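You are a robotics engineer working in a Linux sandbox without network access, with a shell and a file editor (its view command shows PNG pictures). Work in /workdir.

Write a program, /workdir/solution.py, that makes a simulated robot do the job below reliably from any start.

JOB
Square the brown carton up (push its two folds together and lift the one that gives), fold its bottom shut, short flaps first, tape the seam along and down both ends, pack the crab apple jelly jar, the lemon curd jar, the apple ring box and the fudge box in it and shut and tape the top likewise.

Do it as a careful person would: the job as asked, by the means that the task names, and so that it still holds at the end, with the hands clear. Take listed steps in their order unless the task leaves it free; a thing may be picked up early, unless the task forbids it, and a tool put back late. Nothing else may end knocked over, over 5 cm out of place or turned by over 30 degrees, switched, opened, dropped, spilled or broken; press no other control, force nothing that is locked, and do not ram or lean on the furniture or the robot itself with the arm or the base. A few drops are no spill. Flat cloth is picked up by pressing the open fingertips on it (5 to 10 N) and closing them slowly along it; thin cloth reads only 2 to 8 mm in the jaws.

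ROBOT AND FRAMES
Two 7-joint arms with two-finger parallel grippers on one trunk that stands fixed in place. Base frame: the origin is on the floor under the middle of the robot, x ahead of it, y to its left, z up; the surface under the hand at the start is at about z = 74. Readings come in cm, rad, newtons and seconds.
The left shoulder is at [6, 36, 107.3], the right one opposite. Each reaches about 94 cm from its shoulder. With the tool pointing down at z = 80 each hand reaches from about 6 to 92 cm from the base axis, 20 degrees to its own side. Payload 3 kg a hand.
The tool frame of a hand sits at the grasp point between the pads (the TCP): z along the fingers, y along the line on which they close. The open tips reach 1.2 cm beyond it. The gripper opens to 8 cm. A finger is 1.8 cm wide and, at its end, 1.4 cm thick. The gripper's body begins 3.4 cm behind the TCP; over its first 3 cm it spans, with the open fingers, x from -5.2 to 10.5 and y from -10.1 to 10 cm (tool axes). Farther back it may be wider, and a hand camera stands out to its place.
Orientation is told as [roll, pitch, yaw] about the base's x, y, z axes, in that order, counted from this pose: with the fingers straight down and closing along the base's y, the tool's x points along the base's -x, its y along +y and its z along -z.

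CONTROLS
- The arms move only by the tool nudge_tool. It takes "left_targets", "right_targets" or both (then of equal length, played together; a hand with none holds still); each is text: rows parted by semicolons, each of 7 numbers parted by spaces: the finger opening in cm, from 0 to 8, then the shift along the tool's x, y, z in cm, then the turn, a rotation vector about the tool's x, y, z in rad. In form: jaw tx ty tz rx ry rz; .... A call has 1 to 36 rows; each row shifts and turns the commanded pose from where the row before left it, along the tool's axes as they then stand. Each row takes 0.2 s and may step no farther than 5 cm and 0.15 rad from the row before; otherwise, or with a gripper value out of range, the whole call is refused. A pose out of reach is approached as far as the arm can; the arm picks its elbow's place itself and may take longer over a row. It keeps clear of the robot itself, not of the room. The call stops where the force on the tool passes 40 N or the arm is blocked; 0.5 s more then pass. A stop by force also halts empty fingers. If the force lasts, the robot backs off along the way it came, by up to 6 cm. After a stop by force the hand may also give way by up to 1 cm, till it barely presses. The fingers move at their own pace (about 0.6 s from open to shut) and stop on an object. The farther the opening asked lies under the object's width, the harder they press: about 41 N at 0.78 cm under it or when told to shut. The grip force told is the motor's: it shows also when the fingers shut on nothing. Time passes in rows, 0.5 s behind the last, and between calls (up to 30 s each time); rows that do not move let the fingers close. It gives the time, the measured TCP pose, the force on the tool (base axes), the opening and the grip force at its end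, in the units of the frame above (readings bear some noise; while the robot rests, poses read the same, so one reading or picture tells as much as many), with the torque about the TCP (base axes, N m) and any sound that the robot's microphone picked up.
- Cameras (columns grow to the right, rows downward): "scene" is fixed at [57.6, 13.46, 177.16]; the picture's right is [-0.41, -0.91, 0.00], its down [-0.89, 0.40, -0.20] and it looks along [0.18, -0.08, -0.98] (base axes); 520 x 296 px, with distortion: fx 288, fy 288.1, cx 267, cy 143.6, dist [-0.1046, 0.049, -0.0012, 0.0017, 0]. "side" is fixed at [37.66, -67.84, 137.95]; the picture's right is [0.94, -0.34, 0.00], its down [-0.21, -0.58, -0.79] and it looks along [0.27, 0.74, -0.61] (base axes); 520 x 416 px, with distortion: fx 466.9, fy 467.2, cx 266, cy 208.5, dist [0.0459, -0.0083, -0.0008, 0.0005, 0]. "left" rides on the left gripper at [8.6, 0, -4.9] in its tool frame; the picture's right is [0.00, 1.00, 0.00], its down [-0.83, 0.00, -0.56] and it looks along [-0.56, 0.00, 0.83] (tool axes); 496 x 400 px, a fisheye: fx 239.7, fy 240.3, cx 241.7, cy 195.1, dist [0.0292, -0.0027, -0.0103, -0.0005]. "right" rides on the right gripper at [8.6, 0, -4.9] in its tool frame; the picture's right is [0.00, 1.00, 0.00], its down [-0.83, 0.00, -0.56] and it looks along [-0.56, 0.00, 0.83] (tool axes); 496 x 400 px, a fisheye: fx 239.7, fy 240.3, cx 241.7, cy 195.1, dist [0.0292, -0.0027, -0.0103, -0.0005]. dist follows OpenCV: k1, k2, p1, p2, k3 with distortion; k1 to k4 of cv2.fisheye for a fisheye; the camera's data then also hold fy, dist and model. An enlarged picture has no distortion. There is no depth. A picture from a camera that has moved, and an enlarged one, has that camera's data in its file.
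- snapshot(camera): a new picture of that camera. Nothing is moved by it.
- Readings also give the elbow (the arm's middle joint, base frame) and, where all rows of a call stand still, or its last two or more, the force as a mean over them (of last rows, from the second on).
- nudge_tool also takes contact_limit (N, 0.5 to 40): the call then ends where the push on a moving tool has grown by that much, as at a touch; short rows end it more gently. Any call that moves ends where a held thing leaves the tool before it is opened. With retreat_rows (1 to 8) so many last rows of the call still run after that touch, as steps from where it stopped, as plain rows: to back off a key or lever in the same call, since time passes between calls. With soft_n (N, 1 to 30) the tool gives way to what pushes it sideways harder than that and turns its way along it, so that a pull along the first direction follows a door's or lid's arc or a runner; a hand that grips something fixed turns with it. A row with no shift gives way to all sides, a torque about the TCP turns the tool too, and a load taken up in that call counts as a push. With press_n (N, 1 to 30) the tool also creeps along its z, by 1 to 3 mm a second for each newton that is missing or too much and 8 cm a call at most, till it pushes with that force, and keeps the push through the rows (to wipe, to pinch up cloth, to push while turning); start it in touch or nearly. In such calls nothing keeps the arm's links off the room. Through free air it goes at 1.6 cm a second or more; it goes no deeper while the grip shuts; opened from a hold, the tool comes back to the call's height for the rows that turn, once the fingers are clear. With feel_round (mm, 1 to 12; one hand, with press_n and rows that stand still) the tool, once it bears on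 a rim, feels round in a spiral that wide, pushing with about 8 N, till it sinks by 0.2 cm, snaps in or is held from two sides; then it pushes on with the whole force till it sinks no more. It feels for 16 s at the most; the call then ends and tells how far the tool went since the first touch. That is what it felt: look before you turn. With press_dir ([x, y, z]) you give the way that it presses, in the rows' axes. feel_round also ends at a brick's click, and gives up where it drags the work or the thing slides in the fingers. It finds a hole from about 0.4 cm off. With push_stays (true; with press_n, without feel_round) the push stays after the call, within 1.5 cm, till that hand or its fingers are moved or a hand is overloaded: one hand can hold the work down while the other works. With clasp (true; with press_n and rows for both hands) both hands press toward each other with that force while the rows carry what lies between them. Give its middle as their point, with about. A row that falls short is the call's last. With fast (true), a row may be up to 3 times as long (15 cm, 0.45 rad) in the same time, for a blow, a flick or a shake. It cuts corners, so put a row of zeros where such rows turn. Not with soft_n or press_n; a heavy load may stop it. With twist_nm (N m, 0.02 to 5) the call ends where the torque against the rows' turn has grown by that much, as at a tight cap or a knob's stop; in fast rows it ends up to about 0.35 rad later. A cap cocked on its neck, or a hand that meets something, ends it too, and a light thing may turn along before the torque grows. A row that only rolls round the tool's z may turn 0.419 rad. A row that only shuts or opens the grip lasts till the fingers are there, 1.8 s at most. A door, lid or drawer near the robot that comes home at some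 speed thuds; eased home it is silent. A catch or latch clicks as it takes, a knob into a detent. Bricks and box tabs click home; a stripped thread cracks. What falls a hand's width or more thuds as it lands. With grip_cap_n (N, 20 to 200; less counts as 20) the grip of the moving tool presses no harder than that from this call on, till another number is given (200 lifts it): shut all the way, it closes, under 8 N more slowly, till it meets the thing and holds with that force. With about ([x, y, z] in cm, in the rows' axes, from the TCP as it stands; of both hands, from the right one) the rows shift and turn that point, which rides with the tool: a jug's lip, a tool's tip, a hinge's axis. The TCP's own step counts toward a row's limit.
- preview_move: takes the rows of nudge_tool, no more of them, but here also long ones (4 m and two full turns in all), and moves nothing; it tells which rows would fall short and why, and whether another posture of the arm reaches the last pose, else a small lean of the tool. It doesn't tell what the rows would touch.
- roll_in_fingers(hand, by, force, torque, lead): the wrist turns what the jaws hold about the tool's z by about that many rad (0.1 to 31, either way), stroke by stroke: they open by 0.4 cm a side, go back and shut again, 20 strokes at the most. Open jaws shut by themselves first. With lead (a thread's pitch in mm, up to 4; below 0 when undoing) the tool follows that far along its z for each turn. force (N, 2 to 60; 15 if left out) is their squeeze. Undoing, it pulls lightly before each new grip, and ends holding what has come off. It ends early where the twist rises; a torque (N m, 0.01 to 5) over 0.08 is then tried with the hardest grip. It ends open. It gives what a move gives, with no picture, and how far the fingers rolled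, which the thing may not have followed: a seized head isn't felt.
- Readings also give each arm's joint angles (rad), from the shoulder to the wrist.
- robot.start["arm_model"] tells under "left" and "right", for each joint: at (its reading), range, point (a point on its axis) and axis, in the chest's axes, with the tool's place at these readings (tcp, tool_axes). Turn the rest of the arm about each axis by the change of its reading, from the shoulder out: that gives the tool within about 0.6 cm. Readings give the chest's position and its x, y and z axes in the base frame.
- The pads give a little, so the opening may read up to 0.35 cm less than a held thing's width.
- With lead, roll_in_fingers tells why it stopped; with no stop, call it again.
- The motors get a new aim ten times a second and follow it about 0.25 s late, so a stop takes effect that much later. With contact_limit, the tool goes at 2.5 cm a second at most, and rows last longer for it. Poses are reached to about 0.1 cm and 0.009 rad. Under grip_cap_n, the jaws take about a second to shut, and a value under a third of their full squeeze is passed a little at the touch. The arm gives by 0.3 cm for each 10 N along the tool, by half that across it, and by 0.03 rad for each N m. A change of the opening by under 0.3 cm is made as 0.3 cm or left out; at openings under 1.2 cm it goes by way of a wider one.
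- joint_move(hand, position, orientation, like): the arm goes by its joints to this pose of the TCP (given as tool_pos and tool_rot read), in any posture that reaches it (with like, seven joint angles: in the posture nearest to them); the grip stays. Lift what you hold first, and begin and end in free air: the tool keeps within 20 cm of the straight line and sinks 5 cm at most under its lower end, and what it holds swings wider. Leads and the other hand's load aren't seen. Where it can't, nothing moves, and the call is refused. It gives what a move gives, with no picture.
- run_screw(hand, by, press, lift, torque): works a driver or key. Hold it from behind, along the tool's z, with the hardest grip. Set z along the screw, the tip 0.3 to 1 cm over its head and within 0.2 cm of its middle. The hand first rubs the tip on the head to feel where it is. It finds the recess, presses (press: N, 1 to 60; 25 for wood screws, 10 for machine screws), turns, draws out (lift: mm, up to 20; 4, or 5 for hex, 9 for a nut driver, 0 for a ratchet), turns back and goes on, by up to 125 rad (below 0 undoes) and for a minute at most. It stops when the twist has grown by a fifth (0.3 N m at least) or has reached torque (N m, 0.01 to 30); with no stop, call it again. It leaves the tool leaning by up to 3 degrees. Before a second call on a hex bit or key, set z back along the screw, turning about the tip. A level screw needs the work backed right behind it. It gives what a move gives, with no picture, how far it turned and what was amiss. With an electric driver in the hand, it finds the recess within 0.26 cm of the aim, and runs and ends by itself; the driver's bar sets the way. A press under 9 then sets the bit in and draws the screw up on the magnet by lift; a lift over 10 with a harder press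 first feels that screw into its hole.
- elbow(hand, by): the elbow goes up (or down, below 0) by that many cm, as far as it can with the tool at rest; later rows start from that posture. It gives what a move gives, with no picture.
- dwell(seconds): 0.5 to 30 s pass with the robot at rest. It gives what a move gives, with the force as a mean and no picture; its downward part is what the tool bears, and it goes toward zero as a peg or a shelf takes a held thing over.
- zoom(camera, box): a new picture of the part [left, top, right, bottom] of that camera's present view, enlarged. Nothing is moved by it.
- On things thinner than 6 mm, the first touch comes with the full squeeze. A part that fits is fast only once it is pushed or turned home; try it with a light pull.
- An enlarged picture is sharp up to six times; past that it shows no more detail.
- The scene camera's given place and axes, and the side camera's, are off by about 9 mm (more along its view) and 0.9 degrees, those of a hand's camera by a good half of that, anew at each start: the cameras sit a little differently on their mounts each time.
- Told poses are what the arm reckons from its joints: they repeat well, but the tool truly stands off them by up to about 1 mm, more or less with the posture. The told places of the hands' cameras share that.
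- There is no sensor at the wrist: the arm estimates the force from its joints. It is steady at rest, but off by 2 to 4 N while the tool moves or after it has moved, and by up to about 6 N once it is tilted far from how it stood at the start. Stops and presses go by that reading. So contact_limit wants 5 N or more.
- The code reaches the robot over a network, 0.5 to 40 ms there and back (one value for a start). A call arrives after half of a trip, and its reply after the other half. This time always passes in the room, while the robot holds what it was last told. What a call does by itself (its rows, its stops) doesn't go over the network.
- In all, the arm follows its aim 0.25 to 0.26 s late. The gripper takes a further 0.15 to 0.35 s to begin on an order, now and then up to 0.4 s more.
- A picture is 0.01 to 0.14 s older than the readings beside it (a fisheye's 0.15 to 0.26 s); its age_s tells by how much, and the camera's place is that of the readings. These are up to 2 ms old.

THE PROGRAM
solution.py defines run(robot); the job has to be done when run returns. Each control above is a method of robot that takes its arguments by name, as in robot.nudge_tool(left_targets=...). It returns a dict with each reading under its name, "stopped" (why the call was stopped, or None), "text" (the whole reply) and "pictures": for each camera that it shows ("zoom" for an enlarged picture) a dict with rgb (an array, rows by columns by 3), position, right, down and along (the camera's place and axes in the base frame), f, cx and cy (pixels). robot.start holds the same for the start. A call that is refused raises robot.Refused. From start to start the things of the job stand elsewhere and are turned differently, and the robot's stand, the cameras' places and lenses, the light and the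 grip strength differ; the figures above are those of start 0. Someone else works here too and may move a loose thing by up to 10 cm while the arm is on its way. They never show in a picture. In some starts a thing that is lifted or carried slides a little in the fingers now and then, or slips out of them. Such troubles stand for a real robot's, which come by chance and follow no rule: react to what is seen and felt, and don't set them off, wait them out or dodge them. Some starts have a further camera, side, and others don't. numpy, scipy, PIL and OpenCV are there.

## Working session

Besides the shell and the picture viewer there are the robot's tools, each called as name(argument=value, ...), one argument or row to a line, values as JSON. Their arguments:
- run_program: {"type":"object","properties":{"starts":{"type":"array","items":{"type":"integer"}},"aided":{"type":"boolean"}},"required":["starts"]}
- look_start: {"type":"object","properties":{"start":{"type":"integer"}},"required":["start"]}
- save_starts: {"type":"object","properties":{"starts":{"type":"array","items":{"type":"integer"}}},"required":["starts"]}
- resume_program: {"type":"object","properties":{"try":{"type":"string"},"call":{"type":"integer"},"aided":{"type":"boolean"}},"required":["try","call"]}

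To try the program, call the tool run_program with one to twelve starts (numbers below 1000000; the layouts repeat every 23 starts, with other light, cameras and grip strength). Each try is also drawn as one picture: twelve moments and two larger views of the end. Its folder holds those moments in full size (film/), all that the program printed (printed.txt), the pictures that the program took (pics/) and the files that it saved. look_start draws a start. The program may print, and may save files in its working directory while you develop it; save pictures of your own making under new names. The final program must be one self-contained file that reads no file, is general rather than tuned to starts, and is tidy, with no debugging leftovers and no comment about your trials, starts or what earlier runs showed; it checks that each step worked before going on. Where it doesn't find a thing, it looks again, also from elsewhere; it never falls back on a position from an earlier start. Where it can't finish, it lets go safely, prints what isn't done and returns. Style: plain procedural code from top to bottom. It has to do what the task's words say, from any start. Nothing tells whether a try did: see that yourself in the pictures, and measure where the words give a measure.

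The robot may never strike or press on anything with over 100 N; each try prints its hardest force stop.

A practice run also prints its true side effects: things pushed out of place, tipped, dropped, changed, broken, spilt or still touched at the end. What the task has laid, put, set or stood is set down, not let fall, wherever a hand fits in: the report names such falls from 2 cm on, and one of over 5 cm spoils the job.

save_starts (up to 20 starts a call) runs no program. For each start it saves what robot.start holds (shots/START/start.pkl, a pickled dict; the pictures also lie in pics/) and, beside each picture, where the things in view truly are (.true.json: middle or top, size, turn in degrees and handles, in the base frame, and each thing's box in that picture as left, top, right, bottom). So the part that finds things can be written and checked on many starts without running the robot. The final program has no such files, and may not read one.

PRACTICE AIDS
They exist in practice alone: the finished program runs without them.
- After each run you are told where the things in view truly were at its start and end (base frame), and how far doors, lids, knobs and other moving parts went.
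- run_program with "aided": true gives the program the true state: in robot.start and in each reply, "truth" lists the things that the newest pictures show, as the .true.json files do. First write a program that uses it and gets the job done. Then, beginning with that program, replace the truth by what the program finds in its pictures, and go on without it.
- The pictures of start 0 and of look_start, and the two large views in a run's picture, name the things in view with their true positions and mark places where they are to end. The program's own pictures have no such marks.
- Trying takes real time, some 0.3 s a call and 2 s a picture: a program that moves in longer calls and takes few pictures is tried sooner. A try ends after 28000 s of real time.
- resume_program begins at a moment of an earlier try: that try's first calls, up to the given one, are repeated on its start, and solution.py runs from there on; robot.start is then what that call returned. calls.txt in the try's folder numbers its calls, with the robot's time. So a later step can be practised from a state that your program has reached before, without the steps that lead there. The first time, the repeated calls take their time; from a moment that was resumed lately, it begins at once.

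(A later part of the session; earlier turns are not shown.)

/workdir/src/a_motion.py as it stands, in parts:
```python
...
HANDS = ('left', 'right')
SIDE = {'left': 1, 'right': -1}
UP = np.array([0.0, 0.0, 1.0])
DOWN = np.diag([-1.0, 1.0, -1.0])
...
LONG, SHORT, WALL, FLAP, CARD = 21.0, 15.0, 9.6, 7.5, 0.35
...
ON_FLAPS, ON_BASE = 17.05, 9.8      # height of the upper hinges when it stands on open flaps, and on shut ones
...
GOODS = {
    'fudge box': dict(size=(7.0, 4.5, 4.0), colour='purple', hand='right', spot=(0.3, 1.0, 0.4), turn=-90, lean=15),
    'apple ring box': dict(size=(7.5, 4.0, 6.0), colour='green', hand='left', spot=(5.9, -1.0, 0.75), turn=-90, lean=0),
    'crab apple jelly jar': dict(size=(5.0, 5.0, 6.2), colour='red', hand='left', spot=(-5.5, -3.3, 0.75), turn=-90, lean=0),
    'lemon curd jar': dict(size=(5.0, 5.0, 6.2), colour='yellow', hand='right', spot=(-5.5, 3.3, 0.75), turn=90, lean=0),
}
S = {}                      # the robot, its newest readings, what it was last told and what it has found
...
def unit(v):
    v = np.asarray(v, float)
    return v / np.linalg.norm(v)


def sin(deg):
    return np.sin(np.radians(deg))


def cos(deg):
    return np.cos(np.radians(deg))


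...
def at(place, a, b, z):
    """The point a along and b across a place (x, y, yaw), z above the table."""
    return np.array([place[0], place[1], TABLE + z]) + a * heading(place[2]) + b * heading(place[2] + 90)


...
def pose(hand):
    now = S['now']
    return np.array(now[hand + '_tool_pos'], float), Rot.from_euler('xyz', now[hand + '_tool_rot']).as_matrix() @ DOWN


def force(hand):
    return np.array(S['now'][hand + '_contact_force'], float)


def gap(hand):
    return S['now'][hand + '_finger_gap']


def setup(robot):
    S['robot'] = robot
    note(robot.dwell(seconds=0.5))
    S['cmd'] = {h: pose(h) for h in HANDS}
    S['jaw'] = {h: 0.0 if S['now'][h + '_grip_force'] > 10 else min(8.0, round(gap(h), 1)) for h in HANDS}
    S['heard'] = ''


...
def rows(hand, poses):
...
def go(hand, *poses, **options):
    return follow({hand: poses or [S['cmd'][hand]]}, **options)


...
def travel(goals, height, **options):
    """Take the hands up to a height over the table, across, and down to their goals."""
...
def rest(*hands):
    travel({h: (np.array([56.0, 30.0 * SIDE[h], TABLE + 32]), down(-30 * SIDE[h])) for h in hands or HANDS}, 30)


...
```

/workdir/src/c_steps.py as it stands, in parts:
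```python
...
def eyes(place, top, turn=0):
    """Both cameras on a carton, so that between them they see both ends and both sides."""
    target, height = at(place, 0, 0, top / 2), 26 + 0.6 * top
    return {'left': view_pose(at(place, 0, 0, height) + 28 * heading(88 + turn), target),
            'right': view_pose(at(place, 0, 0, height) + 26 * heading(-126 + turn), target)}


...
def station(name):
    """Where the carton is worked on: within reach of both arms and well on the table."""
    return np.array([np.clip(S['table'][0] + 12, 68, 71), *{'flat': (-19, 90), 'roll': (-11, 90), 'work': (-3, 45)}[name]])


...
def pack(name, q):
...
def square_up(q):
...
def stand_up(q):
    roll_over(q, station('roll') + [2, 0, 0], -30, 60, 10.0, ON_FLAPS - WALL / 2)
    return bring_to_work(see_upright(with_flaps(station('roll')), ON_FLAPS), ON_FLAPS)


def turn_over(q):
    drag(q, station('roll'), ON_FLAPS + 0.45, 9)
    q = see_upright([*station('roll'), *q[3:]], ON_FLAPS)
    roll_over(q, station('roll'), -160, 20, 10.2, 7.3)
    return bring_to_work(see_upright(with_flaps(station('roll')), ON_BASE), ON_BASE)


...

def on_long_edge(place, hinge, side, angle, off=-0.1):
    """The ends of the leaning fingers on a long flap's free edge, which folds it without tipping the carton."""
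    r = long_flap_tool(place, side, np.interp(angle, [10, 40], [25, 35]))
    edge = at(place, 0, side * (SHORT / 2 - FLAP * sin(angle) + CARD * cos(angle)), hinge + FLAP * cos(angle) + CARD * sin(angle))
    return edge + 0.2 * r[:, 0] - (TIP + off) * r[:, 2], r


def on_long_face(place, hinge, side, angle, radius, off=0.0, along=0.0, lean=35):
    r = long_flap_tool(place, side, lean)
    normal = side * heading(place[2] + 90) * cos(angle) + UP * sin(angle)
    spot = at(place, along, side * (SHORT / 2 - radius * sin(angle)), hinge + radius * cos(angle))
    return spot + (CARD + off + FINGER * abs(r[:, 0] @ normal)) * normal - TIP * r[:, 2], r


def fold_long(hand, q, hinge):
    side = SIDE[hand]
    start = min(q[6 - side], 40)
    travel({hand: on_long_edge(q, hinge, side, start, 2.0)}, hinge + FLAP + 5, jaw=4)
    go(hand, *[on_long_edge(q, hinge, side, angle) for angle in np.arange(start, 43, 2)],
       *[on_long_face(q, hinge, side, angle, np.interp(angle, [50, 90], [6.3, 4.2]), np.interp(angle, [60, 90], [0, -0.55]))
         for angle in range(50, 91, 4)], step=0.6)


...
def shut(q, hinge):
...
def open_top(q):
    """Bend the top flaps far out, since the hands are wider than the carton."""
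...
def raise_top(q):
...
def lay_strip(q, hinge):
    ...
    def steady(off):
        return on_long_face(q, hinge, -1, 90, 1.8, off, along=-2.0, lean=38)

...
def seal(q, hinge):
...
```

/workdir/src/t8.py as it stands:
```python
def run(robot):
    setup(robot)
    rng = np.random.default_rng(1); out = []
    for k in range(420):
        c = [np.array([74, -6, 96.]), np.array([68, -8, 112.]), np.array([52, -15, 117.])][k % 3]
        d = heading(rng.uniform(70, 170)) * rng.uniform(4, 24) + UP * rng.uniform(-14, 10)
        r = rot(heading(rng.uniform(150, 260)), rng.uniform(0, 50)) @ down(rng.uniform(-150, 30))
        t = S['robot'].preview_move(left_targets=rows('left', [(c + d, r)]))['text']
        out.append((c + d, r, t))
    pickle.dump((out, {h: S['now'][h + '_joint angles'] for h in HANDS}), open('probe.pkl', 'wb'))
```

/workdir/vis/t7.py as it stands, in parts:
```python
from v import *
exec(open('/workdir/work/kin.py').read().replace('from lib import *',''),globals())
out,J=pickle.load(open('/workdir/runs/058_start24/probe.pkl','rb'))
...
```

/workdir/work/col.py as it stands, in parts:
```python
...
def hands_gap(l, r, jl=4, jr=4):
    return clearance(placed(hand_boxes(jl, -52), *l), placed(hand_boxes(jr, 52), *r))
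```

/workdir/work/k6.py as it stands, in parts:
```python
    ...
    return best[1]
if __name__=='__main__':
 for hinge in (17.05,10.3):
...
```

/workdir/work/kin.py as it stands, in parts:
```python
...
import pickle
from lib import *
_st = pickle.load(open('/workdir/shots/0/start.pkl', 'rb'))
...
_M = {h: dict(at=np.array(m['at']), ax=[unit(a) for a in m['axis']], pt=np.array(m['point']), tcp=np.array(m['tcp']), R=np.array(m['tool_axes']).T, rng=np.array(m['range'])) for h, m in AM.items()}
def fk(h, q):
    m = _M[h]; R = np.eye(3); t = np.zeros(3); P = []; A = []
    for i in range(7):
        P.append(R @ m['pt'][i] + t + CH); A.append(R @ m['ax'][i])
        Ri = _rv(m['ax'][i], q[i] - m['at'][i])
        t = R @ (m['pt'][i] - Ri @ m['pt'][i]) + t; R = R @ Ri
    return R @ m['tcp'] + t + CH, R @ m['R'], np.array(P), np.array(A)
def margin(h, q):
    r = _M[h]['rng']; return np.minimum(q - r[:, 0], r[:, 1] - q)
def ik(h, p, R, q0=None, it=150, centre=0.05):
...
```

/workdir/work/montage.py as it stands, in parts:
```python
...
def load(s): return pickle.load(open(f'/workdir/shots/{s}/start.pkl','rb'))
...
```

```bash
cd /workdir; python3 - <<'EOF'
import re
s=open('src/c_steps.py').read()
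s=s.replace('''def on_long_edge(place, hinge, side, angle, off=-0.1):''','''def on_long_edge(place, hinge, side, angle, off, along):''')
s=s.replace('''edge = at(place, 0, side * (SHORT / 2 - FLAP * sin(angle)''','''edge = at(place, along, side * (SHORT / 2 - FLAP * sin(angle)''')
s=s.replace('''def on_long_face(place, hinge, side, angle, radius, off=0.0, along=0.0, lean=35):''','''def on_long_face(place, hinge, side, angle, radius, off, along, lean=35):''')
s=s.replace('''    side = SIDE[hand]
    start = min(q[6 - side], 40)
    travel({hand: on_long_edge(q, hinge, side, start, 2.0)}, hinge + FLAP + 5, jaw=4)
    go(hand, *[on_long_edge(q, hinge, side, angle) for angle in np.arange(start, 43, 2)],
       *[on_long_face(q, hinge, side, angle, np.interp(angle, [50, 90], [6.3, 4.2]), np.interp(angle, [60, 90], [0, -0.55]))
''','''    side = SIDE[hand]
    start, along = min(q[6 - side], 40), 5.5 if side > 0 else -3.0
    travel({hand: on_long_edge(q, hinge, side, start, 2.0, along)}, hinge + FLAP + 5, jaw=4)
    go(hand, *[on_long_edge(q, hinge, side, angle, -0.1, along) for angle in np.arange(start, 43, 2)],
       *[on_long_face(q, hinge, side, angle, np.interp(angle, [50, 90], [6.3, 4.2]), np.interp(angle, [60, 90], [0, -0.55]), along)
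''')
s=s.replace("off, along=-2.0, lean=38)","off, -2.0, lean=38)")
open('src/c_steps.py','w').write(s)
EOF
cat > vis/dry.py <<'EOF'
"""dry run of the steps with a kinematic stand-in for the robot"""
from v import *
import inspect
exec(open('/workdir/work/kin.py').read().replace('from lib import *',''),globals())
def seg(a,b,c,d):
    t=np.linspace(0,1,15)[:,None]
    return np.linalg.norm((a+(b-a)*t)[:,None]-(c+(d-c)*t)[None],axis=2).min()
class Fake:
    def __init__(s):
        s.q={h:_M[h]['at'].copy() for h in HANDS}; s.p={h:fk(h,s.q[h])[:2] for h in HANDS}; s.jaw={h:8.0 for h in HANDS}; s.t=0; s.log={}; s.held=None
    def reply(s):
        r={'text':'','stopped':None,'time':s.t}
        for h in HANDS:
            r[h+'_tool_pos']=s.p[h][0]; r[h+'_tool_rot']=Rot.from_matrix(s.p[h][1]@DOWN).as_euler('xyz'); r[h+'_contact_force']=[0,0,0]
            r[h+'_finger_gap']=s.jaw[h] or s.held or 0; r[h+'_grip_force']=0; r[h+'_joint angles']=s.q[h]
        return r
    def dwell(s,seconds): s.t+=seconds; return s.reply()
    def nudge_tool(s,**k):
        st=[f for f in inspect.stack() if f.filename=='sol' and f.function not in('follow','go','both','travel','attempt','press','<dictcomp>','<listcomp>')]
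        tag=(st[0].function,st[0].lineno) if st else ('?',0)
        R={h:np.array([[float(x) for x in row.split()] for row in k[h+'_targets'].split(';')]) for h in HANDS if h+'_targets' in k}
        L=s.log.setdefault(tag,dict(err=0,m=9,j='',d=99,reach=0,t=0))
        for i in range(len(next(iter(R.values())))):
            for h,rw in R.items():
                p,r=s.p[h]; s.jaw[h]=rw[i,0]; s.p[h]=(p+r@rw[i,1:4],r@Rot.from_rotvec(rw[i,4:]).as_matrix())
                s.q[h],e=ik(h,*s.p[h],s.q[h],it=25); L['err']=max(L['err'],e)
                m=margin(h,s.q[h])
                if m.min()<L['m']: L['m']=m.min(); L['j']=h[0]+str(m.argmin()+1)
            K={h:fk(h,s.q[h]) for h in HANDS}
            for h in R: L['reach']=max(L['reach'],np.linalg.norm(K[h][2][4]-K[h][2][0]))
            for a,b in(HANDS,HANDS[::-1]):
                L['d']=min(L['d'],seg(K[a][0],K[a][0]-20.7*K[a][1][:,2],K[b][2][3],K[b][2][4]))
            s.t+=0.2; L['t']+=0.2
        s.t+=0.5; return s.reply()
    def show(s,every=False):
        for tag,L in s.log.items():
            if every or L['err']>0.15 or L['m']<0.15 or L['d']<24 or L['reach']>70.3:
                print('%-16s %4d err %.1f margin %.2f %s arm-arm %.1f reach %.1f t %.0f'%(*tag,L['err'],L['m'],L['j'],L['d'],L['reach'],L['t']))
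        s.log={}
def log(tag): pass
def look(*h): return []
def see_upright(guess,hinge):
    top = hinge + FLAP * cos(min(np.abs(guess[4:])))
    travel(eyes(guess, top), top + 6); return np.array(guess,float)
def see_lying(guess):
    top = 1 + SHORT * sin(guess[3]); travel(eyes(guess, top), top + 8); return np.array(guess,float)
def find_gun(views): return S['gun']
def find_good(name,views): F.held=GOODS[name]['size'][1]; return S['goods'][name]
F=Fake(); setup(F)
if __name__=='__main__':
    X=float(sys.argv[1]); S['table']=(X-12,-70,69); S['gun']=np.array([75.4,38.2,5])
    S['goods']={'fudge box':np.array([76,-50,0.]),'apple ring box':np.array([65.3,31.5,0]),'crab apple jelly jar':np.array([66.1,57,0]),'lemon curd jar':np.array([67.2,-61,0])}
    rest()
    q=np.array([*station('flat'),2.]); q=square_up(q); q=stand_up(q); F.show()
    q=seal(shut(q,ON_FLAPS),ON_FLAPS); F.show()
    q=open_top(turn_over(q))
    for name in GOODS: pack(name,q)
    q=raise_top(q); F.show()
    q=seal(shut(q,ON_BASE),ON_BASE); F.show(); print(F.t)
EOF
cd vis; (time python3 dry.py 71) > /tmp/d71.txt 2>&1 & cd /workdir/vis; python3 dry.py 68 > /tmp/d68.txt 2>&1; wait; cat /tmp/d71.txt; echo; cat /tmp/d68.txt; nproc
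```

```text
Traceback (most recent call last):
  File "/workdir/vis/dry.py", line 54, in <module>
    q=np.array([*station('flat'),2.]); q=square_up(q); q=stand_up(q); F.show()
                                         ~~~~~~~~~^^^
  File "sol", line 817, in square_up
  File "sol", line 241, in attempt
  File "sol", line 799, in open_up
NameError: name 'log' is not defined

real	0m1.094s
user	0m0.866s
sys	0m0.114s

Traceback (most recent call last):
  File "/workdir/vis/dry.py", line 54, in <module>
    q=np.array([*station('flat'),2.]); q=square_up(q); q=stand_up(q); F.show()
                                         ~~~~~~~~~^^^
  File "sol", line 817, in square_up
  File "sol", line 241, in attempt
  File "sol", line 799, in open_up
NameError: name 'log' is not defined
2
```

```bash
cd /workdir/vis; sed -i 's/^from v import \*$/exec(open("\/workdir\/vis\/v.py").read())/' dry.py; (time python3 dry.py 71) > /tmp/d71.txt 2>&1 & cd /workdir/vis; python3 dry.py 68 > /tmp/d68.txt 2>&1; wait; cat /tmp/d71.txt; echo; cat /tmp/d68.txt
```

```text
carry_by_flap     764 err 0.0 margin 0.81 r4 arm-arm 22.9 reach 70.1 t 2
carry_by_flap     765 err 0.0 margin 0.89 r2 arm-arm 21.6 reach 69.4 t 1
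carry_by_flap     766 err 0.0 margin 0.89 r2 arm-arm 21.6 reach 68.8 t 0
carry_by_flap     767 err 0.0 margin 0.89 r2 arm-arm 19.5 reach 68.9 t 4
carry_by_flap     768 err 0.0 margin 0.95 r2 arm-arm 19.4 reach 67.6 t 0
carry_by_flap     769 err 0.0 margin 0.95 r2 arm-arm 19.5 reach 67.6 t 0
carry_by_flap     770 err 0.0 margin 0.94 r4 arm-arm 20.4 reach 68.9 t 0
bring_to_work     852 err 0.0 margin 0.92 r4 arm-arm 22.1 reach 69.2 t 1
fold_shorts       886 err 0.0 margin 0.46 l7 arm-arm 21.4 reach 67.9 t 6
fold_shorts       889 err 0.0 margin 0.60 l7 arm-arm 21.4 reach 65.1 t 2
rest              225 err 0.9 margin 0.36 r4 arm-arm 37.6 reach 71.9 t 7
fold_long         914 err 0.0 margin 0.64 r4 arm-arm 19.3 reach 71.2 t 3
fold_long         915 err 0.0 margin 0.75 r4 arm-arm 18.7 reach 70.6 t 15
fold_longs        931 err 0.0 margin 0.97 r2 arm-arm 21.6 reach 67.1 t 1
lay_strip        1098 err 0.0 margin 0.52 r4 arm-arm 33.5 reach 71.7 t 3
lay_strip        1099 err 0.0 margin 0.61 r4 arm-arm 33.6 reach 71.4 t 1
lay_strip        1100 err 0.0 margin 0.64 r2 arm-arm 34.0 reach 71.1 t 2
lay_strip        1102 err 0.0 margin 0.15 l6 arm-arm 7.9 reach 65.5 t 4
lay_strip        1104 err 0.0 margin 0.16 l6 arm-arm 12.3 reach 51.7 t 2
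lay_strip        1107 err 0.0 margin 0.19 l6 arm-arm 10.0 reach 68.5 t 14
lay_strip        1112 err 0.0 margin 0.56 r4 arm-arm 37.1 reach 71.6 t 1
drag              751 err 0.0 margin 0.53 l4 arm-arm 17.3 reach 71.7 t 2
drag              752 err 0.0 margin 0.76 l2 arm-arm 17.2 reach 70.1 t 1
drag              754 err 0.0 margin 0.76 l2 arm-arm 17.2 reach 69.9 t 3
drag              755 err 0.0 margin 0.93 l2 arm-arm 22.0 reach 67.6 t 1
turn_over         864 err 0.0 margin 0.84 r4 arm-arm 21.9 reach 67.6 t 2
carry_by_flap     764 err 0.0 margin 0.84 r4 arm-arm 21.9 reach 68.7 t 2
carry_by_flap     765 err 0.0 margin 0.82 r2 arm-arm 21.2 reach 68.3 t 1
carry_by_flap     766 err 0.0 margin 0.82 r2 arm-arm 21.2 reach 68.1 t 0
carry_by_flap     767 err 0.0 margin 0.82 r2 arm-arm 19.0 reach 68.2 t 4
carry_by_flap     768 err 0.0 margin 0.87 r2 arm-arm 19.0 reach 66.9 t 0
carry_by_flap     769 err 0.0 margin 0.87 r2 arm-arm 19.0 reach 66.9 t 0
carry_by_flap     770 err 0.0 margin 0.91 r2 arm-arm 19.5 reach 67.5 t 0
bring_to_work     852 err 0.0 margin 0.89 r4 arm-arm 20.9 reach 67.7 t 2
splay             970 err 0.0 margin 0.73 l2 arm-arm 16.1 reach 70.7 t 5
splay             971 err 0.0 margin 0.57 l2 arm-arm 17.1 reach 70.4 t 11
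splay             973 err 0.0 margin 0.57 l2 arm-arm 19.4 reach 70.3 t 3
splay             974 err 0.0 margin 0.70 l2 arm-arm 20.1 reach 70.6 t 1
pick              671 err 0.0 margin 0.65 r2 arm-arm 3.7 reach 70.9 t 13
put               698 err 0.0 margin 0.74 r2 arm-arm 2.9 reach 70.3 t 19
put               699 err 0.0 margin 0.70 l2 arm-arm 3.9 reach 70.0 t 5
put               700 err 0.0 margin 0.58 l2 arm-arm 8.0 reach 69.9 t 11
put               702 err 0.0 margin 0.58 l2 arm-arm 8.0 reach 69.9 t 1
put               703 err 0.0 margin 0.62 l2 arm-arm 2.5 reach 70.5 t 7
raise_flaps       994 err 0.0 margin 0.62 l2 arm-arm 2.5 reach 70.9 t 6
raise_flaps       995 err 0.1 margin 0.37 l4 arm-arm 23.0 reach 71.9 t 9
raise_flaps       996 err 0.1 margin 0.42 l4 arm-arm 24.0 reach 71.9 t 3
raise_flaps       997 err 0.0 margin 0.69 l2 arm-arm 24.1 reach 70.8 t 1
fold_shorts       886 err 0.0 margin 0.44 l7 arm-arm 21.4 reach 68.2 t 6
fold_shorts       889 err 0.0 margin 0.60 l7 arm-arm 21.3 reach 65.4 t 2
rest              225 err 0.8 margin 0.37 r4 arm-arm 36.8 reach 71.9 t 8
fold_long         914 err 0.0 margin 0.74 r4 arm-arm 20.3 reach 70.7 t 3
fold_long         915 err 0.0 margin 0.72 r2 arm-arm 18.7 reach 70.3 t 17
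fold_longs        931 err 0.0 margin 0.87 r2 arm-arm 21.6 reach 66.0 t 1
lay_strip        1098 err 0.0 margin 0.61 r2 arm-arm 32.8 reach 71.1 t 3
lay_strip        1099 err 0.0 margin 0.55 r2 arm-arm 33.0 reach 71.0 t 1
lay_strip        1100 err 0.0 margin 0.55 r2 arm-arm 33.6 reach 71.0 t 2
lay_strip        1102 err 0.0 margin 0.42 l5 arm-arm 8.5 reach 64.2 t 4
lay_strip        1104 err 0.0 margin 0.42 l5 arm-arm 13.7 reach 57.5 t 2
lay_strip        1107 err 0.0 margin 0.43 l5 arm-arm 10.4 reach 69.0 t 14
lay_strip        1112 err 0.0 margin 0.57 r2 arm-arm 36.6 reach 71.0 t 1
628.200000000004

real	0m10.860s
user	0m10.726s
sys	0m0.059s

carry_by_flap     764 err 0.0 margin 0.82 r4 arm-arm 23.1 reach 67.4 t 2
carry_by_flap     765 err 0.0 margin 1.02 r2 arm-arm 21.8 reach 66.6 t 1
carry_by_flap     766 err 0.0 margin 1.02 r2 arm-arm 21.8 reach 66.0 t 0
carry_by_flap     767 err 0.0 margin 1.02 r2 arm-arm 19.6 reach 66.1 t 4
carry_by_flap     768 err 0.0 margin 1.07 r2 arm-arm 19.5 reach 64.9 t 0
carry_by_flap     769 err 0.0 margin 1.07 r2 arm-arm 19.6 reach 64.9 t 0
carry_by_flap     770 err 0.0 margin 1.09 r2 arm-arm 20.5 reach 66.2 t 0
bring_to_work     852 err 0.0 margin 0.86 r4 arm-arm 22.2 reach 66.5 t 1
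fold_shorts       886 err 0.0 margin 0.53 l7 arm-arm 22.0 reach 65.2 t 6
fold_shorts       889 err 0.0 margin 0.67 l7 arm-arm 22.0 reach 62.5 t 2
fold_long         914 err 0.0 margin 0.80 l4 arm-arm 19.5 reach 68.5 t 3
fold_long         915 err 0.0 margin 0.84 l6 arm-arm 18.8 reach 67.8 t 15
fold_longs        931 err 0.0 margin 1.07 r2 arm-arm 21.7 reach 64.5 t 1
lay_strip        1102 err 0.0 margin 0.13 l6 arm-arm 9.0 reach 63.1 t 4
lay_strip        1104 err 0.0 margin 0.14 l6 arm-arm 14.4 reach 49.6 t 2
lay_strip        1107 err 0.0 margin 0.16 l6 arm-arm 10.8 reach 65.9 t 14
drag              751 err 0.0 margin 0.79 r4 arm-arm 17.6 reach 69.1 t 2
drag              752 err 0.0 margin 0.90 l2 arm-arm 17.5 reach 67.4 t 1
drag              754 err 0.0 margin 0.90 l2 arm-arm 17.4 reach 67.2 t 3
drag              755 err 0.0 margin 1.04 l2 arm-arm 22.0 reach 65.1 t 1
turn_over         864 err 0.0 margin 0.74 r4 arm-arm 22.0 reach 65.1 t 2
carry_by_flap     764 err 0.0 margin 0.74 r4 arm-arm 22.1 reach 65.9 t 2
carry_by_flap     765 err 0.0 margin 0.94 r2 arm-arm 21.4 reach 65.5 t 1
carry_by_flap     766 err 0.0 margin 0.94 r2 arm-arm 21.4 reach 65.3 t 0
carry_by_flap     767 err 0.0 margin 0.94 r2 arm-arm 19.1 reach 65.4 t 4
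carry_by_flap     768 err 0.0 margin 0.98 r2 arm-arm 19.1 reach 64.1 t 0
carry_by_flap     769 err 0.0 margin 0.98 r2 arm-arm 19.1 reach 64.1 t 0
carry_by_flap     770 err 0.0 margin 1.02 r2 arm-arm 19.6 reach 64.8 t 0
bring_to_work     852 err 0.0 margin 0.79 r4 arm-arm 20.9 reach 64.9 t 2
splay             970 err 0.0 margin 0.79 r4 arm-arm 16.3 reach 68.0 t 5
splay             971 err 0.0 margin 0.71 l2 arm-arm 17.3 reach 67.6 t 11
splay             973 err 0.0 margin 0.71 l2 arm-arm 19.9 reach 67.7 t 3
splay             974 err 0.0 margin 0.85 l2 arm-arm 20.6 reach 67.9 t 1
pick              671 err 0.0 margin 0.65 r2 arm-arm 3.7 reach 70.9 t 13
put               698 err 0.0 margin 0.74 r2 arm-arm 2.8 reach 68.8 t 19
put               699 err 0.0 margin 0.83 l2 arm-arm 3.9 reach 67.4 t 5
put               700 err 0.0 margin 0.72 l2 arm-arm 8.1 reach 67.2 t 11
put               702 err 0.0 margin 0.72 l2 arm-arm 8.1 reach 67.2 t 1
put               703 err 0.0 margin 0.75 l2 arm-arm 2.5 reach 67.9 t 7
raise_flaps       994 err 0.0 margin 0.65 r4 arm-arm 2.5 reach 68.1 t 6
raise_flaps       995 err 0.0 margin 0.67 l6 arm-arm 23.1 reach 69.2 t 9
fold_shorts       886 err 0.0 margin 0.52 l7 arm-arm 22.1 reach 65.6 t 6
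fold_shorts       889 err 0.0 margin 0.68 l2 arm-arm 22.0 reach 62.9 t 2
fold_long         914 err 0.0 margin 0.78 l4 arm-arm 20.4 reach 67.8 t 3
fold_long         915 err 0.0 margin 0.83 l6 arm-arm 18.8 reach 67.4 t 17
fold_longs        931 err 0.0 margin 0.96 r2 arm-arm 21.0 reach 63.2 t 1
lay_strip        1102 err 0.0 margin 0.39 l5 arm-arm 9.7 reach 61.7 t 4
lay_strip        1104 err 0.0 margin 0.39 l5 arm-arm 15.5 reach 55.8 t 2
lay_strip        1107 err 0.0 margin 0.40 l5 arm-arm 11.5 reach 66.5 t 14
628.6000000000041
```

```bash
cd /workdir; cat > vis/t7.py <<'EOF'
from v import *
from scipy.optimize import least_squares
rows_,Rr=pickle.load(open('/tmp/rows.pkl','rb'))
B=pickle.load(open('/tmp/B.pkl','rb'))
ok=np.array([r[1] for r in rows_])
sh=np.array([r[2] or 0 for r in rows_])
T=np.array([r[0]['T'] for r in rows_]+[b[0]['T'] for b in B]); R=np.array([r[0]['R'] for r in rows_]+[b[0]['R'] for b in B])
Wl=np.array([r[0]['W'] for r in rows_]+[b[0]['W'] for b in B])
n=len(rows_)
W=Rr['W']; u=unit(W-Rr['E']); side=unit(np.cross(UP,u)); fr=np.array([u,side,np.cross(u,side)])
def dist(x,kl,kr):
    L=x[:4*kl].reshape(kl,4); Q=x[4*kl:].reshape(kr,4)
    c=T[:,None]+np.einsum('nij,kj->nki',R,L[:,:3]); d=W+Q[:,:3]@fr
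    D=np.linalg.norm(c[:,:,None]-d[None,None],axis=3)-L[None,:,None,3]-Q[None,None,:,3]
    return D.reshape(len(T),-1).min(1)
def res(x,kl,kr):
    d=dist(x,kl,kr)
    return np.r_[np.minimum(d[:n][ok],0),np.maximum(d[:n][~ok],0),d[n:]*0.7,0.02*(x-x0)]
x0=np.array([0,0,-2,6, 0,6,-7,6, 0,-6,-7,6, 8,0,-7,5, 0,0,-14,7, 0,0,-22,7,   0,0,0,8, -10,0,0,8, -20,0,0,8,-8,6,0,6,-8,-6,0,6,7,0,3,5],float)
r=least_squares(res,x0,args=(6,6),loss='soft_l1',f_scale=0.7)
d=dist(r.x,6,6)
print(r.x.reshape(-1,4)); print('ok min',np.sort(d[:n][ok])[:30]); print('bad max',np.sort(d[:n][~ok])[-30:]); print(np.percentile(d[n:],[0,5,25,50,75,95,100]))
for k in range(3): print(k,np.percentile(d[n:][np.where(~ok)[0]%3==k],[0,5,25,50,75,95,100]), (d[:n][ok&(np.arange(n)%3==k)]<-1).sum())
EOF
cd vis; python3 t7.py
```

```text
[[  0.66   8.05  -5.56   3.52]
 [ -1.62   5.68   2.98  -0.95]
 [  2.29  -0.03  -6.5    8.06]
 [  7.96   0.09  -6.99   4.9 ]
 [  3.17   1.97 -17.19   8.53]
 [  0.31  -7.73  -5.65   3.52]
 [  0.67  26.39  -6.21  -6.42]
 [-10.71   2.09   2.34   8.67]
 [-33.45  -5.97   4.55  12.8 ]
 [ -0.58   5.51   0.09   7.5 ]
 [ -8.    -6.     0.     6.  ]
 [  7.2    2.19  -7.96   2.91]]
ok min [-1.16 -0.64 -0.36 -0.3  -0.28 -0.28 -0.27 -0.25 -0.25 -0.22 -0.12 -0.09 -0.08 -0.07 -0.06 -0.06 -0.01  0.    0.02  0.07  0.15  0.25  0.32  0.33  0.38  0.49  0.53  0.53
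  0.58  0.6 ]
bad max [-1.36 -1.35 -1.32 -1.3  -1.28 -1.25 -1.13 -1.09 -0.92 -0.92 -0.9  -0.89 -0.87 -0.86 -0.84 -0.75 -0.57 -0.52 -0.52 -0.46 -0.36 -0.31 -0.2  -0.07 -0.01  0.01  0.03  0.12
  0.3   0.46]
[-1.13 -0.6  -0.21 -0.    0.25  0.89  1.82]
0 [-0.88 -0.57 -0.15  0.05  0.28  0.89  1.73] 0
1 [-1.13 -0.73 -0.26 -0.03  0.28  1.22  1.82] 1
2 [-0.88 -0.42 -0.19 -0.02  0.2   0.7   1.19] 0
```

```bash
cd /workdir; python3 - <<'EOF'
s=open('vis/dry.py').read()
s=s.replace('''class Fake:''','''HS=np.array([[0.5,8,-5.6,3.5],[0.5,-8,-5.6,3.5],[2.3,0,-6.5,8.06],[7.96,0,-7,4.9],[3.17,1.97,-17.2,8.5]])
FS=np.array([[-10.7,2.1,2.3,8.67],[-0.6,5.5,0.1,7.5],[-33.4,-6,4.5,12.8],[-22,0,2,8],[0,0,0,6]])
def arm_gap(Ka,Kb,a):
    c=Ka[0]+(HS[:,:3]*[1,1 if a=='left' else -1,1])@Ka[1].T
    u,sd=Kb[3][4],Kb[3][5]
    d=np.vstack([Kb[2][4]+FS[:,:3]@np.array([u,sd,np.cross(u,sd)]),Kb[2][6]-2*Kb[1][:,2]*0]); r=np.r_[FS[:,3],2.9]
    ua,sa=Ka[3][4],Ka[3][5]; c=np.vstack([c,Ka[2][4]+FS[:2,:3]@np.array([ua,sa,np.cross(ua,sa)])]); rc=np.r_[HS[:,3],FS[:2,3]]
    return (np.linalg.norm(c[:,None]-d[None],axis=2)-rc[:,None]-r[None]).min()
exec(open('/workdir/work/col.py').read())
class Fake:''')
s=s.replace("seg(K[a][0],K[a][0]-20.7*K[a][1][:,2],K[b][2][3],K[b][2][4]))","arm_gap(K[a],K[b],a))")
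s=s.replace("            s.t+=0.2; L['t']+=0.2","            if np.linalg.norm(K['left'][0]-K['right'][0])<30: L['hh']=min(L.get('hh',(99,)),hands_gap(s.p['left'],s.p['right'],s.jaw['left'],s.jaw['right']))\n            s.t+=0.2; L['t']+=0.2")
s=s.replace("L['d']<24 or L['reach']>70.3:","L['d']<3 or L['reach']>70.5 or L.get('hh',(99,))[0]<1.5:")
s=s.replace("L['reach'],L['t']))","L['reach'],L['t']),L.get('hh',''))")
s=s.replace("for name in GOODS: pack(name,q)","for name in GOODS: pack(name,q); see_upright(q,ON_BASE)")
open('vis/dry.py','w').write(s)
EOF
cd vis; python3 dry.py 71
```

```text
carry_by_flap     764 err 0.0 margin 0.81 r4 arm-arm -3.0 reach 70.1 t 2 (9.84, 'body', 'bump')
carry_by_flap     765 err 0.0 margin 0.89 r2 arm-arm -2.2 reach 69.4 t 1 (9.93, 'body0', 'bump')
carry_by_flap     766 err 0.0 margin 0.89 r2 arm-arm -1.0 reach 68.8 t 0 (10.59, 'dark', 'l6')
carry_by_flap     767 err 0.0 margin 0.89 r2 arm-arm -1.1 reach 68.9 t 4 (6.94, 'dark', 'l6')
carry_by_flap     768 err 0.0 margin 0.95 r2 arm-arm 0.9 reach 67.6 t 0 (6.94, 'dark', 'l6')
carry_by_flap     769 err 0.0 margin 0.95 r2 arm-arm 0.9 reach 67.6 t 0 (6.94, 'dark', 'l6')
carry_by_flap     770 err 0.0 margin 0.94 r4 arm-arm -0.9 reach 68.9 t 0 (5.46, 'f1', 'body')
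bring_to_work     852 err 0.0 margin 0.92 r4 arm-arm -1.0 reach 69.2 t 1 (5.46, 'f1', 'body')
fold_shorts       886 err 0.0 margin 0.46 l7 arm-arm 0.4 reach 67.9 t 6 (-1.0, 'body', 'body')
fold_shorts       889 err 0.0 margin 0.60 l7 arm-arm 0.4 reach 65.1 t 2 (-0.98, 'body', 'body')
rest              225 err 0.9 margin 0.36 r4 arm-arm 19.2 reach 71.9 t 7 
fold_long         914 err 0.0 margin 0.64 r4 arm-arm -14.6 reach 71.2 t 3 (3.15, 'dark', 'bump')
fold_long         915 err 0.0 margin 0.75 r4 arm-arm -12.7 reach 70.6 t 15 (-1.07, 'dark', 'bump')
fold_longs        931 err 0.0 margin 0.97 r2 arm-arm -5.7 reach 67.1 t 1 (2.64, 'dark', 'dark')
fold_longs        935 err 0.0 margin 0.83 r2 arm-arm -8.6 reach 69.3 t 1 (5.4, 'f2', 'f2')
shut              946 err 0.0 margin 0.85 r4 arm-arm -8.8 reach 69.8 t 3 (5.4, 'f2', 'f2')
lay_strip        1098 err 0.0 margin 0.52 r4 arm-arm 15.6 reach 71.7 t 3 
lay_strip        1099 err 0.0 margin 0.61 r4 arm-arm 16.9 reach 71.4 t 1 
lay_strip        1100 err 0.0 margin 0.64 r2 arm-arm 18.1 reach 71.1 t 2 
lay_strip        1102 err 0.0 margin 0.15 l6 arm-arm -17.8 reach 65.5 t 4 (10.49, 'f1', 'body')
lay_strip        1107 err 0.0 margin 0.19 l6 arm-arm -14.2 reach 68.5 t 14 (7.8, 'f1', 'bump')
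lay_strip        1112 err 0.0 margin 0.56 r4 arm-arm 20.4 reach 71.6 t 1 
drag              751 err 0.0 margin 0.53 l4 arm-arm 6.4 reach 71.7 t 2 (2.73, 'bump', 'bump')
drag              754 err 0.0 margin 0.76 l2 arm-arm -8.4 reach 69.9 t 3 (2.71, 'bump', 'bump')
drag              755 err 0.0 margin 0.93 l2 arm-arm -8.7 reach 67.6 t 1 (2.73, 'bump', 'bump')
turn_over         864 err 0.0 margin 0.84 r4 arm-arm -8.5 reach 67.6 t 2 (2.73, 'bump', 'bump')
carry_by_flap     764 err 0.0 margin 0.84 r4 arm-arm -3.4 reach 68.7 t 2 (9.94, 'body0', 'bump')
carry_by_flap     765 err 0.0 margin 0.82 r2 arm-arm -2.6 reach 68.3 t 1 (10.66, 'dark', 'l6')
carry_by_flap     766 err 0.0 margin 0.82 r2 arm-arm -1.4 reach 68.1 t 0 (10.66, 'dark', 'l6')
carry_by_flap     767 err 0.0 margin 0.82 r2 arm-arm -1.5 reach 68.2 t 4 (7.0, 'dark', 'l6')
carry_by_flap     768 err 0.0 margin 0.87 r2 arm-arm 0.3 reach 66.9 t 0 (7.0, 'dark', 'l6')
carry_by_flap     769 err 0.0 margin 0.87 r2 arm-arm 0.3 reach 66.9 t 0 (7.0, 'dark', 'l6')
carry_by_flap     770 err 0.0 margin 0.91 r2 arm-arm -1.5 reach 67.5 t 0 (5.77, 'f1', 'body')
bring_to_work     852 err 0.0 margin 0.89 r4 arm-arm -1.7 reach 67.7 t 2 (5.52, 'f1', 'body')
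splay             970 err 0.0 margin 0.73 l2 arm-arm -8.1 reach 70.7 t 5 (0.87, 'bump', 'bump')
splay             971 err 0.0 margin 0.57 l2 arm-arm -1.5 reach 70.4 t 11 (2.78, 'bump', 'bump')
splay             973 err 0.0 margin 0.57 l2 arm-arm 0.3 reach 70.3 t 3 (7.73, 'bump', 'bump')
splay             974 err 0.0 margin 0.70 l2 arm-arm -3.8 reach 70.6 t 1 (7.73, 'bump', 'bump')
open_top         1006 err 0.0 margin 0.80 r2 arm-arm -5.4 reach 70.0 t 3 (10.45, 'bump', 'bump')
pick              671 err 0.0 margin 0.65 r2 arm-arm 22.4 reach 70.9 t 12 
put               698 err 0.0 margin 0.74 r2 arm-arm 0.5 reach 70.3 t 19 (-1.33, 'body', 'f2')
put               699 err 0.0 margin 0.70 l2 arm-arm 0.5 reach 70.0 t 5 (-0.24, 'body', 'f2')
put               700 err 0.0 margin 0.58 l2 arm-arm 2.6 reach 69.9 t 11 (2.62, 'l6', 'dark')
put               703 err 0.0 margin 0.62 l2 arm-arm 0.5 reach 70.5 t 7 (-1.33, 'body', 'f2')
?                   0 err 0.0 margin 0.76 l4 arm-arm 0.8 reach 70.5 t 10 (-1.33, 'body', 'f2')
raise_flaps       994 err 0.0 margin 0.62 l2 arm-arm -2.1 reach 70.9 t 5 (7.41, 'bump', 'bump')
raise_flaps       995 err 0.1 margin 0.37 l4 arm-arm 2.3 reach 71.9 t 9 (10.26, 'bump', 'bump')
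raise_flaps       996 err 0.1 margin 0.42 l4 arm-arm 2.2 reach 71.9 t 3 (10.26, 'bump', 'bump')
raise_flaps       997 err 0.0 margin 0.69 l2 arm-arm -0.9 reach 70.8 t 1 (10.98, 'bump', 'bump')
raise_top        1016 err 0.0 margin 0.89 r4 arm-arm -4.7 reach 68.5 t 3 (10.98, 'bump', 'bump')
fold_shorts       886 err 0.0 margin 0.44 l7 arm-arm 0.9 reach 68.2 t 6 (-1.03, 'body', 'body')
fold_shorts       889 err 0.0 margin 0.60 l7 arm-arm 0.9 reach 65.4 t 2 (-1.08, 'body', 'body')
rest              225 err 0.8 margin 0.37 r4 arm-arm 16.2 reach 71.9 t 8 (15.51, 'f2', 'body')
fold_long         914 err 0.0 margin 0.74 r4 arm-arm -10.1 reach 70.7 t 3 (4.59, 'dark', 'bump')
fold_long         915 err 0.0 margin 0.72 r2 arm-arm -11.9 reach 70.3 t 17 (-1.04, 'dark', 'bump')
fold_longs        931 err 0.0 margin 0.87 r2 arm-arm -6.3 reach 66.0 t 1 (2.64, 'dark', 'dark')
fold_longs        935 err 0.0 margin 0.74 r2 arm-arm -8.6 reach 68.5 t 1 (5.4, 'f2', 'f2')
shut              946 err 0.0 margin 0.85 r2 arm-arm -8.5 reach 68.8 t 3 (5.4, 'f2', 'f2')
lay_strip        1098 err 0.0 margin 0.61 r2 arm-arm 14.4 reach 71.1 t 3 
lay_strip        1099 err 0.0 margin 0.55 r2 arm-arm 15.5 reach 71.0 t 1 
lay_strip        1100 err 0.0 margin 0.55 r2 arm-arm 17.1 reach 71.0 t 2 
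lay_strip        1102 err 0.0 margin 0.42 l5 arm-arm -16.9 reach 64.2 t 4 (10.49, 'f1', 'body')
lay_strip        1104 err 0.0 margin 0.42 l5 arm-arm -5.7 reach 57.5 t 2 (8.81, 'f1', 'body')
lay_strip        1107 err 0.0 margin 0.43 l5 arm-arm -15.0 reach 69.0 t 14 (7.8, 'f1', 'bump')
lay_strip        1112 err 0.0 margin 0.57 r2 arm-arm 19.3 reach 71.0 t 1 
637.8000000000058
```

```bash
cd /workdir; ls runs/049_start42 runs/049_start42/film; head -c 600 runs/049_start42/calls.txt; echo; cat runs/049_start42/printed.txt | cut -c1-260 | head -60; grep look runs/056_start24/printed.txt | cut -c1-200
```

```text
runs/049_start42:
calls.txt
end.png
film
film.png
g0.png
pics
printed.txt
solution.py
t0.png
t1.png
t2.png
t3.png
t4.png
t5.png
t6.png
u-10.png
u-13.png
u0.png
u10.png
u13.png
u18.png
z.png
z2.png

runs/049_start42/film:
00_226s.png
01_239s.png
02_239s.png
03_253s.png
04_268s.png
05_285s.png
06_285s.png
07_302s.png
08_319s.png
09_326s.png
10_326s.png
11_326s.png
1 1.6 s nudge_tool
2 3.1 s nudge_tool
3 5.8 s nudge_tool
4 9.5 s nudge_tool
5 11.0 s nudge_tool
6 12.8 s nudge_tool
7 14.7 s nudge_tool
8 16.0 s nudge_tool
9 18.5 s nudge_tool
10 22.2 s nudge_tool
11 23.4 s nudge_tool
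12 24.9 s nudge_tool
13 27.3 s nudge_tool
14 28.8 s nudge_tool
15 31.7 s nudge_tool
16 35.4 s nudge_tool
17 36.8 s nudge_tool
18 38.3 s nudge_tool
19 40.7 s nudge_tool
20 42.0 s nudge_tool
21 44.6 s nudge_tool
22 48.7 s nudge_tool
23 50.0 s nudge_tool
24 51.6 s nudge_tool
25 54.3 s nudge_tool
26 59.0 s nudge_tool
27 60.2 s nudge_tool
28 62.7 s nudge_tool
29 64.2 s nudge_tool
30 6
at gun t235 B ? 89 53 47 T 0 -0 -0 ? w 88 ([69.2, -2.8, 43.0], 17.2) FL [0, 0, 0] FR [0, -3, -2] 
gap 2.21 26.8
gun H [-4.53 -0.01 -2.13] want [-4.51  0.   -2.2 ] tilt 29.5 2.21
holder t245 B 90 90 88 88 T ? -0 0 1 w ? ([69.2, -2.8, 43.0], 17.2) FL [0, 0, -4] FR [0, -2, 9] 
left [75.4, 3.3, 114.9] [0.012, 0.384, 0.45, 1.669, 1.194, 0.483, -1.152]
gun H [-4.54  0.01 -2.16] want [-4.51  0.   -2.2 ] tilt 29.6 2.21
landed t257 B 90 90 90 90 T ? -0 0 1 w ? ([69.2, -2.8, 43.0], 17.2) FL [-2, -2, 3] FR [1, -1, 5]  rip
tack t260 B 90 90 90 90 T ? -0 0 1 w ? ([69.2, -2.8, 43.0], 17.2) FL [-1, -3, 5] FR [1, -1, 6]  rip
torn t262 B 90 90 90 90 T ? -0 0 1 w ? ([69.2, -2.8, 43.0], 17.2) FL [-2, -1, -5] FR [0, -1, 6]  snap
let go t264 B 90 90 90 90 T ? -0 ? 1 w 87 ([69.2, -2.8, 43.0], 17.2) FL [-2, -1, -4] FR [-2, -1, -4] 
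steady t270 B 90 90 90 90 T ? -0 ? 1 w 87 ([69.2, -2.8, 43.0], 17.2) FL [-1, -2, -3] FR [-3, -4, 7] 
left [53.6, -16.8, 104.3] [0.801, 0.414, 0.171, 2.079, 0.543, -0.461, -0.637]
near wall t276 B 90 90 90 90 T ? -0 ? 1 w 87 ([69.2, -2.9, 43.0], 17.2) FL [-4, -4, -4] FR [-2, -3, 6] 
s -13 t279 B 90 90 90 90 T ? -0 ? 1 w 87 ([69.2, -2.8, 43.0], 17.2) FL [-3, -4, -4] FR [-1, -2, 6] 
s -10 t280 B 90 90 90 90 T ? -0 ? 1 w 87 ([69.2, -2.8, 43.0], 17.2) FL [-3, -4, 0] FR [0, -2, 6]  rip
s 0 t285 B 90 90 90 90 T ? -0 ? 1 w 87 ([69.2, -2.8, 43.0], 17.2) FL [-3, -3, 3] FR [-1, -3, 6]  rip, rip, rip
s 10 t290 B 90 90 90 90 T ? -0 ? 1 w 87 ([69.2, -2.8, 43.0], 17.2) FL [-1, -3, 5] FR [-1, -2, 7]  rip, rip, rip
s 13 t292 B 90 90 90 90 T ? -0 ? 1 w 87 ([69.2, -2.8, 43.0], 17.2) FL [2, 1, 2] FR [-1, -3, 6] 
s 18 t295 B 90 90 90 90 T ? -0 ? 1 w 87 ([69.2, -2.9, 43.0], 17.2) FL [2, 1, -2] FR [-2, -3, 7]  rip, rip
left [87.4, 14.5, 99.2] [-0.543, 1.372, 1.248, 1.204, 0.113, 0.646, -0.532]
gun H [-4.44 -0.08 -2.16] want [-4.51  0.   -2.2 ] tilt 29.6 2.21
cut 48 t296 B 90 90 90 90 T ? -0 ? 1 w 87 ([69.2, -2.9, 43.0], 17.2) FL [4, 1, -5] FR [-2, -4, 7] 
cut 42 t298 B 90 90 90 90 T ? -0 ? 1 w 87 ([69.2, -2.9, 43.4], 17.2) FL [4, 1, -6] FR [-3, -4, 7]  snap
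cut 36 t299 B 90 90 90 90 T ? -0 ? 1 w 87 ([69.0, -2.9, 43.8], 17.2) FL [6, 4, -3] FR [-3, -4, 7] 
off t303 B 90 90 90 90 T ? -0 ? 1 w 87 ([69.1, -2.9, 43.8], 17.2) FL [-2, -3, -3] FR [1, -1, -4] 
end t326 B 90 90 90 90 T ? -0 ? 1 w 87 ([69.1, -2.9, 43.8], 17.2) FL [0, 1, 0] FR [-1, -1, -2] 
[63.4 37.   0. ] [63.5 37.1  0. ]
  look 1 t4 l off [-0.06  0.02 -0.02] q [0.1, -0.1, -0.1, 2.1, -0.0, 1.0, -0.0] r off [ 0.03  0.03 -0.01] q [0.2, -0.1, -0.1, 2.1, -0.0, 1.0, -0.0]
  look 2 t8 l off [ 0.03 -0.02  0.04] q [0.1, 0.2, 0.1, 1.9, 0.4, 0.9, -1.5] r off [-0.01  0.   -0.03] q [0.2, 0.2, 0.0, 1.9, 0.4, 0.9, -1.5]
  look 3 t12 l off [-0.03  0.04 -0.02] q [0.1, 0.8, 0.1, 1.0, 0.3, 1.5, -1.9] r off [ 0.   -0.01  0.  ] q [0.1, 0.8, 0.1, 1.0, 0.3, 1.5, -1.9]
  look 4 t20 l off [0.   0.01 0.01] q [0.4, 0.6, -0.2, 1.7, 0.2, 0.8, -0.5]
  look 5 t23 l off [0.01 0.01 0.01] q [0.4, 0.5, -0.3, 1.9, 0.2, 0.8, -0.5]
  look 6 t42 r off [ 0.06  0.06 -0.04] q [0.2, 0.7, -0.1, 1.6, 0.1, 0.8, -1.5]
  look 7 t62 r off [ 0.07 -0.08  0.03] q [0.4, 1.0, -0.3, 1.2, 0.3, 1.0, -0.1]
  look 8 t84 l off [-0.14 -0.1   0.11] q [0.3, 1.0, -0.1, 1.3, 0.2, 0.3, -0.8]
  look 9 t117 l off [0.05 0.05 0.11] q [0.3, 0.6, 0.2, 1.4, 0.4, 0.9, -1.4] r off [ 0.1   0.02 -0.02] q [0.0, 0.0, -0.0, 2.3, 0.6, 0.6, -1.4]
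  look 10 t158 l off [ 0.06 -0.03 -0.01] q [0.1, 0.5, 0.3, 1.4, 0.3, 1.1, -1.4] r off [ 0.04  0.04 -0.01] q [0.2, -0.1, -0.1, 2.2, 0.4, 0.8, -1.0]
  look 11 t191 l off [ 0.03 -0.12 -0.05] q [0.1, 0.5, 0.3, 1.3, 0.3, 1.2, -1.3] r off [-0.03 -0.19  0.03] q [0.3, -0.1, -0.1, 2.1, 0.3, 0.9, -1.0]
  look 12 t209 l off [-0.   -0.05 -0.04] q [-0.0, 0.4, 0.3, 1.5, 0.3, 1.2, -1.5] r off [ 0.   -0.   -0.02] q [0.4, -0.1, -0.1, 2.1, 0.3, 0.9, -0.8]
  look 13 t243 l off [-0.02  0.    0.02] q [-0.0, 0.4, 0.3, 1.5, 0.3, 1.2, -1.5] r off [0.01 0.01 0.01] q [0.4, -0.1, -0.1, 2.1, 0.3, 0.8, -0.8]
  look 14 t265 l off [-0.05  0.05 -0.01] q [-0.1, 0.4, 0.4, 1.5, 0.3, 1.2, -1.5] r off [-0.07 -0.    0.02] q [0.4, -0.1, -0.1, 2.1, 0.3, 0.8, -0.8]
  look 15 t286 l off [ 0.02 -0.02  0.02] q [0.0, 0.4, 0.2, 1.5, 0.3, 1.2, -1.5] r off [0.02 0.02 0.05] q [0.5, -0.1, -0.2, 2.1, 0.3, 0.8, -0.8]
  look 16 t308 l off [ 0.01  0.05 -0.02] q [-0.0, 0.4, 0.3, 1.5, 0.3, 1.2, -1.5] r off [ 0.02 -0.06  0.03] q [0.5, -0.1, -0.2, 2.1, 0.3, 0.8, -0.8]
```

```bash
cd /workdir; for d in 046 047 048 050 051 052 053 054 055; do echo $d; grep -hE '^(left|right) \[' runs/${d}_start42/printed.txt | cut -c1-120 | head -8; done
```

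```text
046
047
left [83.9, 8.7, 98.1] [0.04, 0.845, 0.403, 1.22, -0.129, 0.738, -3.592]
right [57.3, -17.8, 98.1] [0.218, 0.061, 0.202, 2.288, -0.642, 0.735, -1.466]
048
050
left [53.9, -16.7, 104.6] [0.859, 0.407, 0.099, 2.079, 0.524, -0.445, -0.592]
left [55.9, -14.8, 107.2] [0.763, 0.344, 0.131, 2.093, 0.433, -0.37, -0.545]
051
left [69.8, 2.2, 84.4] [-0.576, 1.506, 1.164, 1.557, 0.251, 0.737, -1.616]
right [68.7, -22.3, 84.5] [-0.642, 0.991, 0.677, 1.726, 0.929, 1.098, -2.042]
left [69.5, 2.3, 90.6] [-0.396, 1.016, 0.846, 1.646, 0.988, 0.857, 1.232]
right [69.2, -22.2, 90.8] [-0.449, 0.806, 0.44, 1.688, 1.082, 1.337, 1.127]
left [58.0, 30.0, 106.1] [-1.094, -0.159, 1.175, 2.162, 0.169, 1.047, -0.529]
right [73.0, -14.3, 90.8] [-0.185, 0.764, 0.635, 1.529, -0.503, 1.018, -0.757]
052
053
left [83.4, 9.9, 85.0] [-0.223, 1.346, 1.051, 1.014, -1.03, 1.023, -1.794]
right [53.4, -16.0, 84.9] [-0.25, 0.37, 0.66, 2.327, -0.888, 0.623, 0.422]
left [57.5, 9.9, 85.4] [-0.358, 0.63, 0.899, 2.098, -1.091, 0.838, 0.398]
right [79.5, -15.6, 85.4] [-0.379, 1.075, 0.86, 1.424, -0.86, 0.789, -1.623]
left [63.2, 3.7, 89.7] [-0.463, 0.764, 0.916, 2.035, -1.124, 0.283, 0.347]
right [74.4, -10.3, 90.2] [-0.3, 1.218, 1.037, 1.07, -0.449, 1.396, -1.78]
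054
left [84.1, 8.8, 89.8] [-0.351, 1.375, 1.225, 1.141, -1.168, 0.915, -3.129]
right [55.4, -17.6, 90.2] [-0.557, 0.36, 1.009, 2.299, -1.079, 0.838, -1.056]
left [68.4, 37.0, 93.2] [-1.281, 0.906, 1.295, 2.142, -1.576, 0.656, -2.18]
right [62.9, -8.5, 88.3] [-0.236, 0.538, 0.639, 2.112, -0.766, 0.312, 0.262]
055
left [74.8, 3.3, 107.7] [-0.642, 1.009, 1.269, 1.827, -0.358, 0.112, -0.269]
left [52.6, -16.3, 97.0] [-0.251, 0.881, 1.178, 1.97, -2.443, 0.564, 1.602]
left [86.8, 14.0, 92.2] [-0.532, 1.513, 1.271, 1.173, 0.017, 0.644, -0.585]
```

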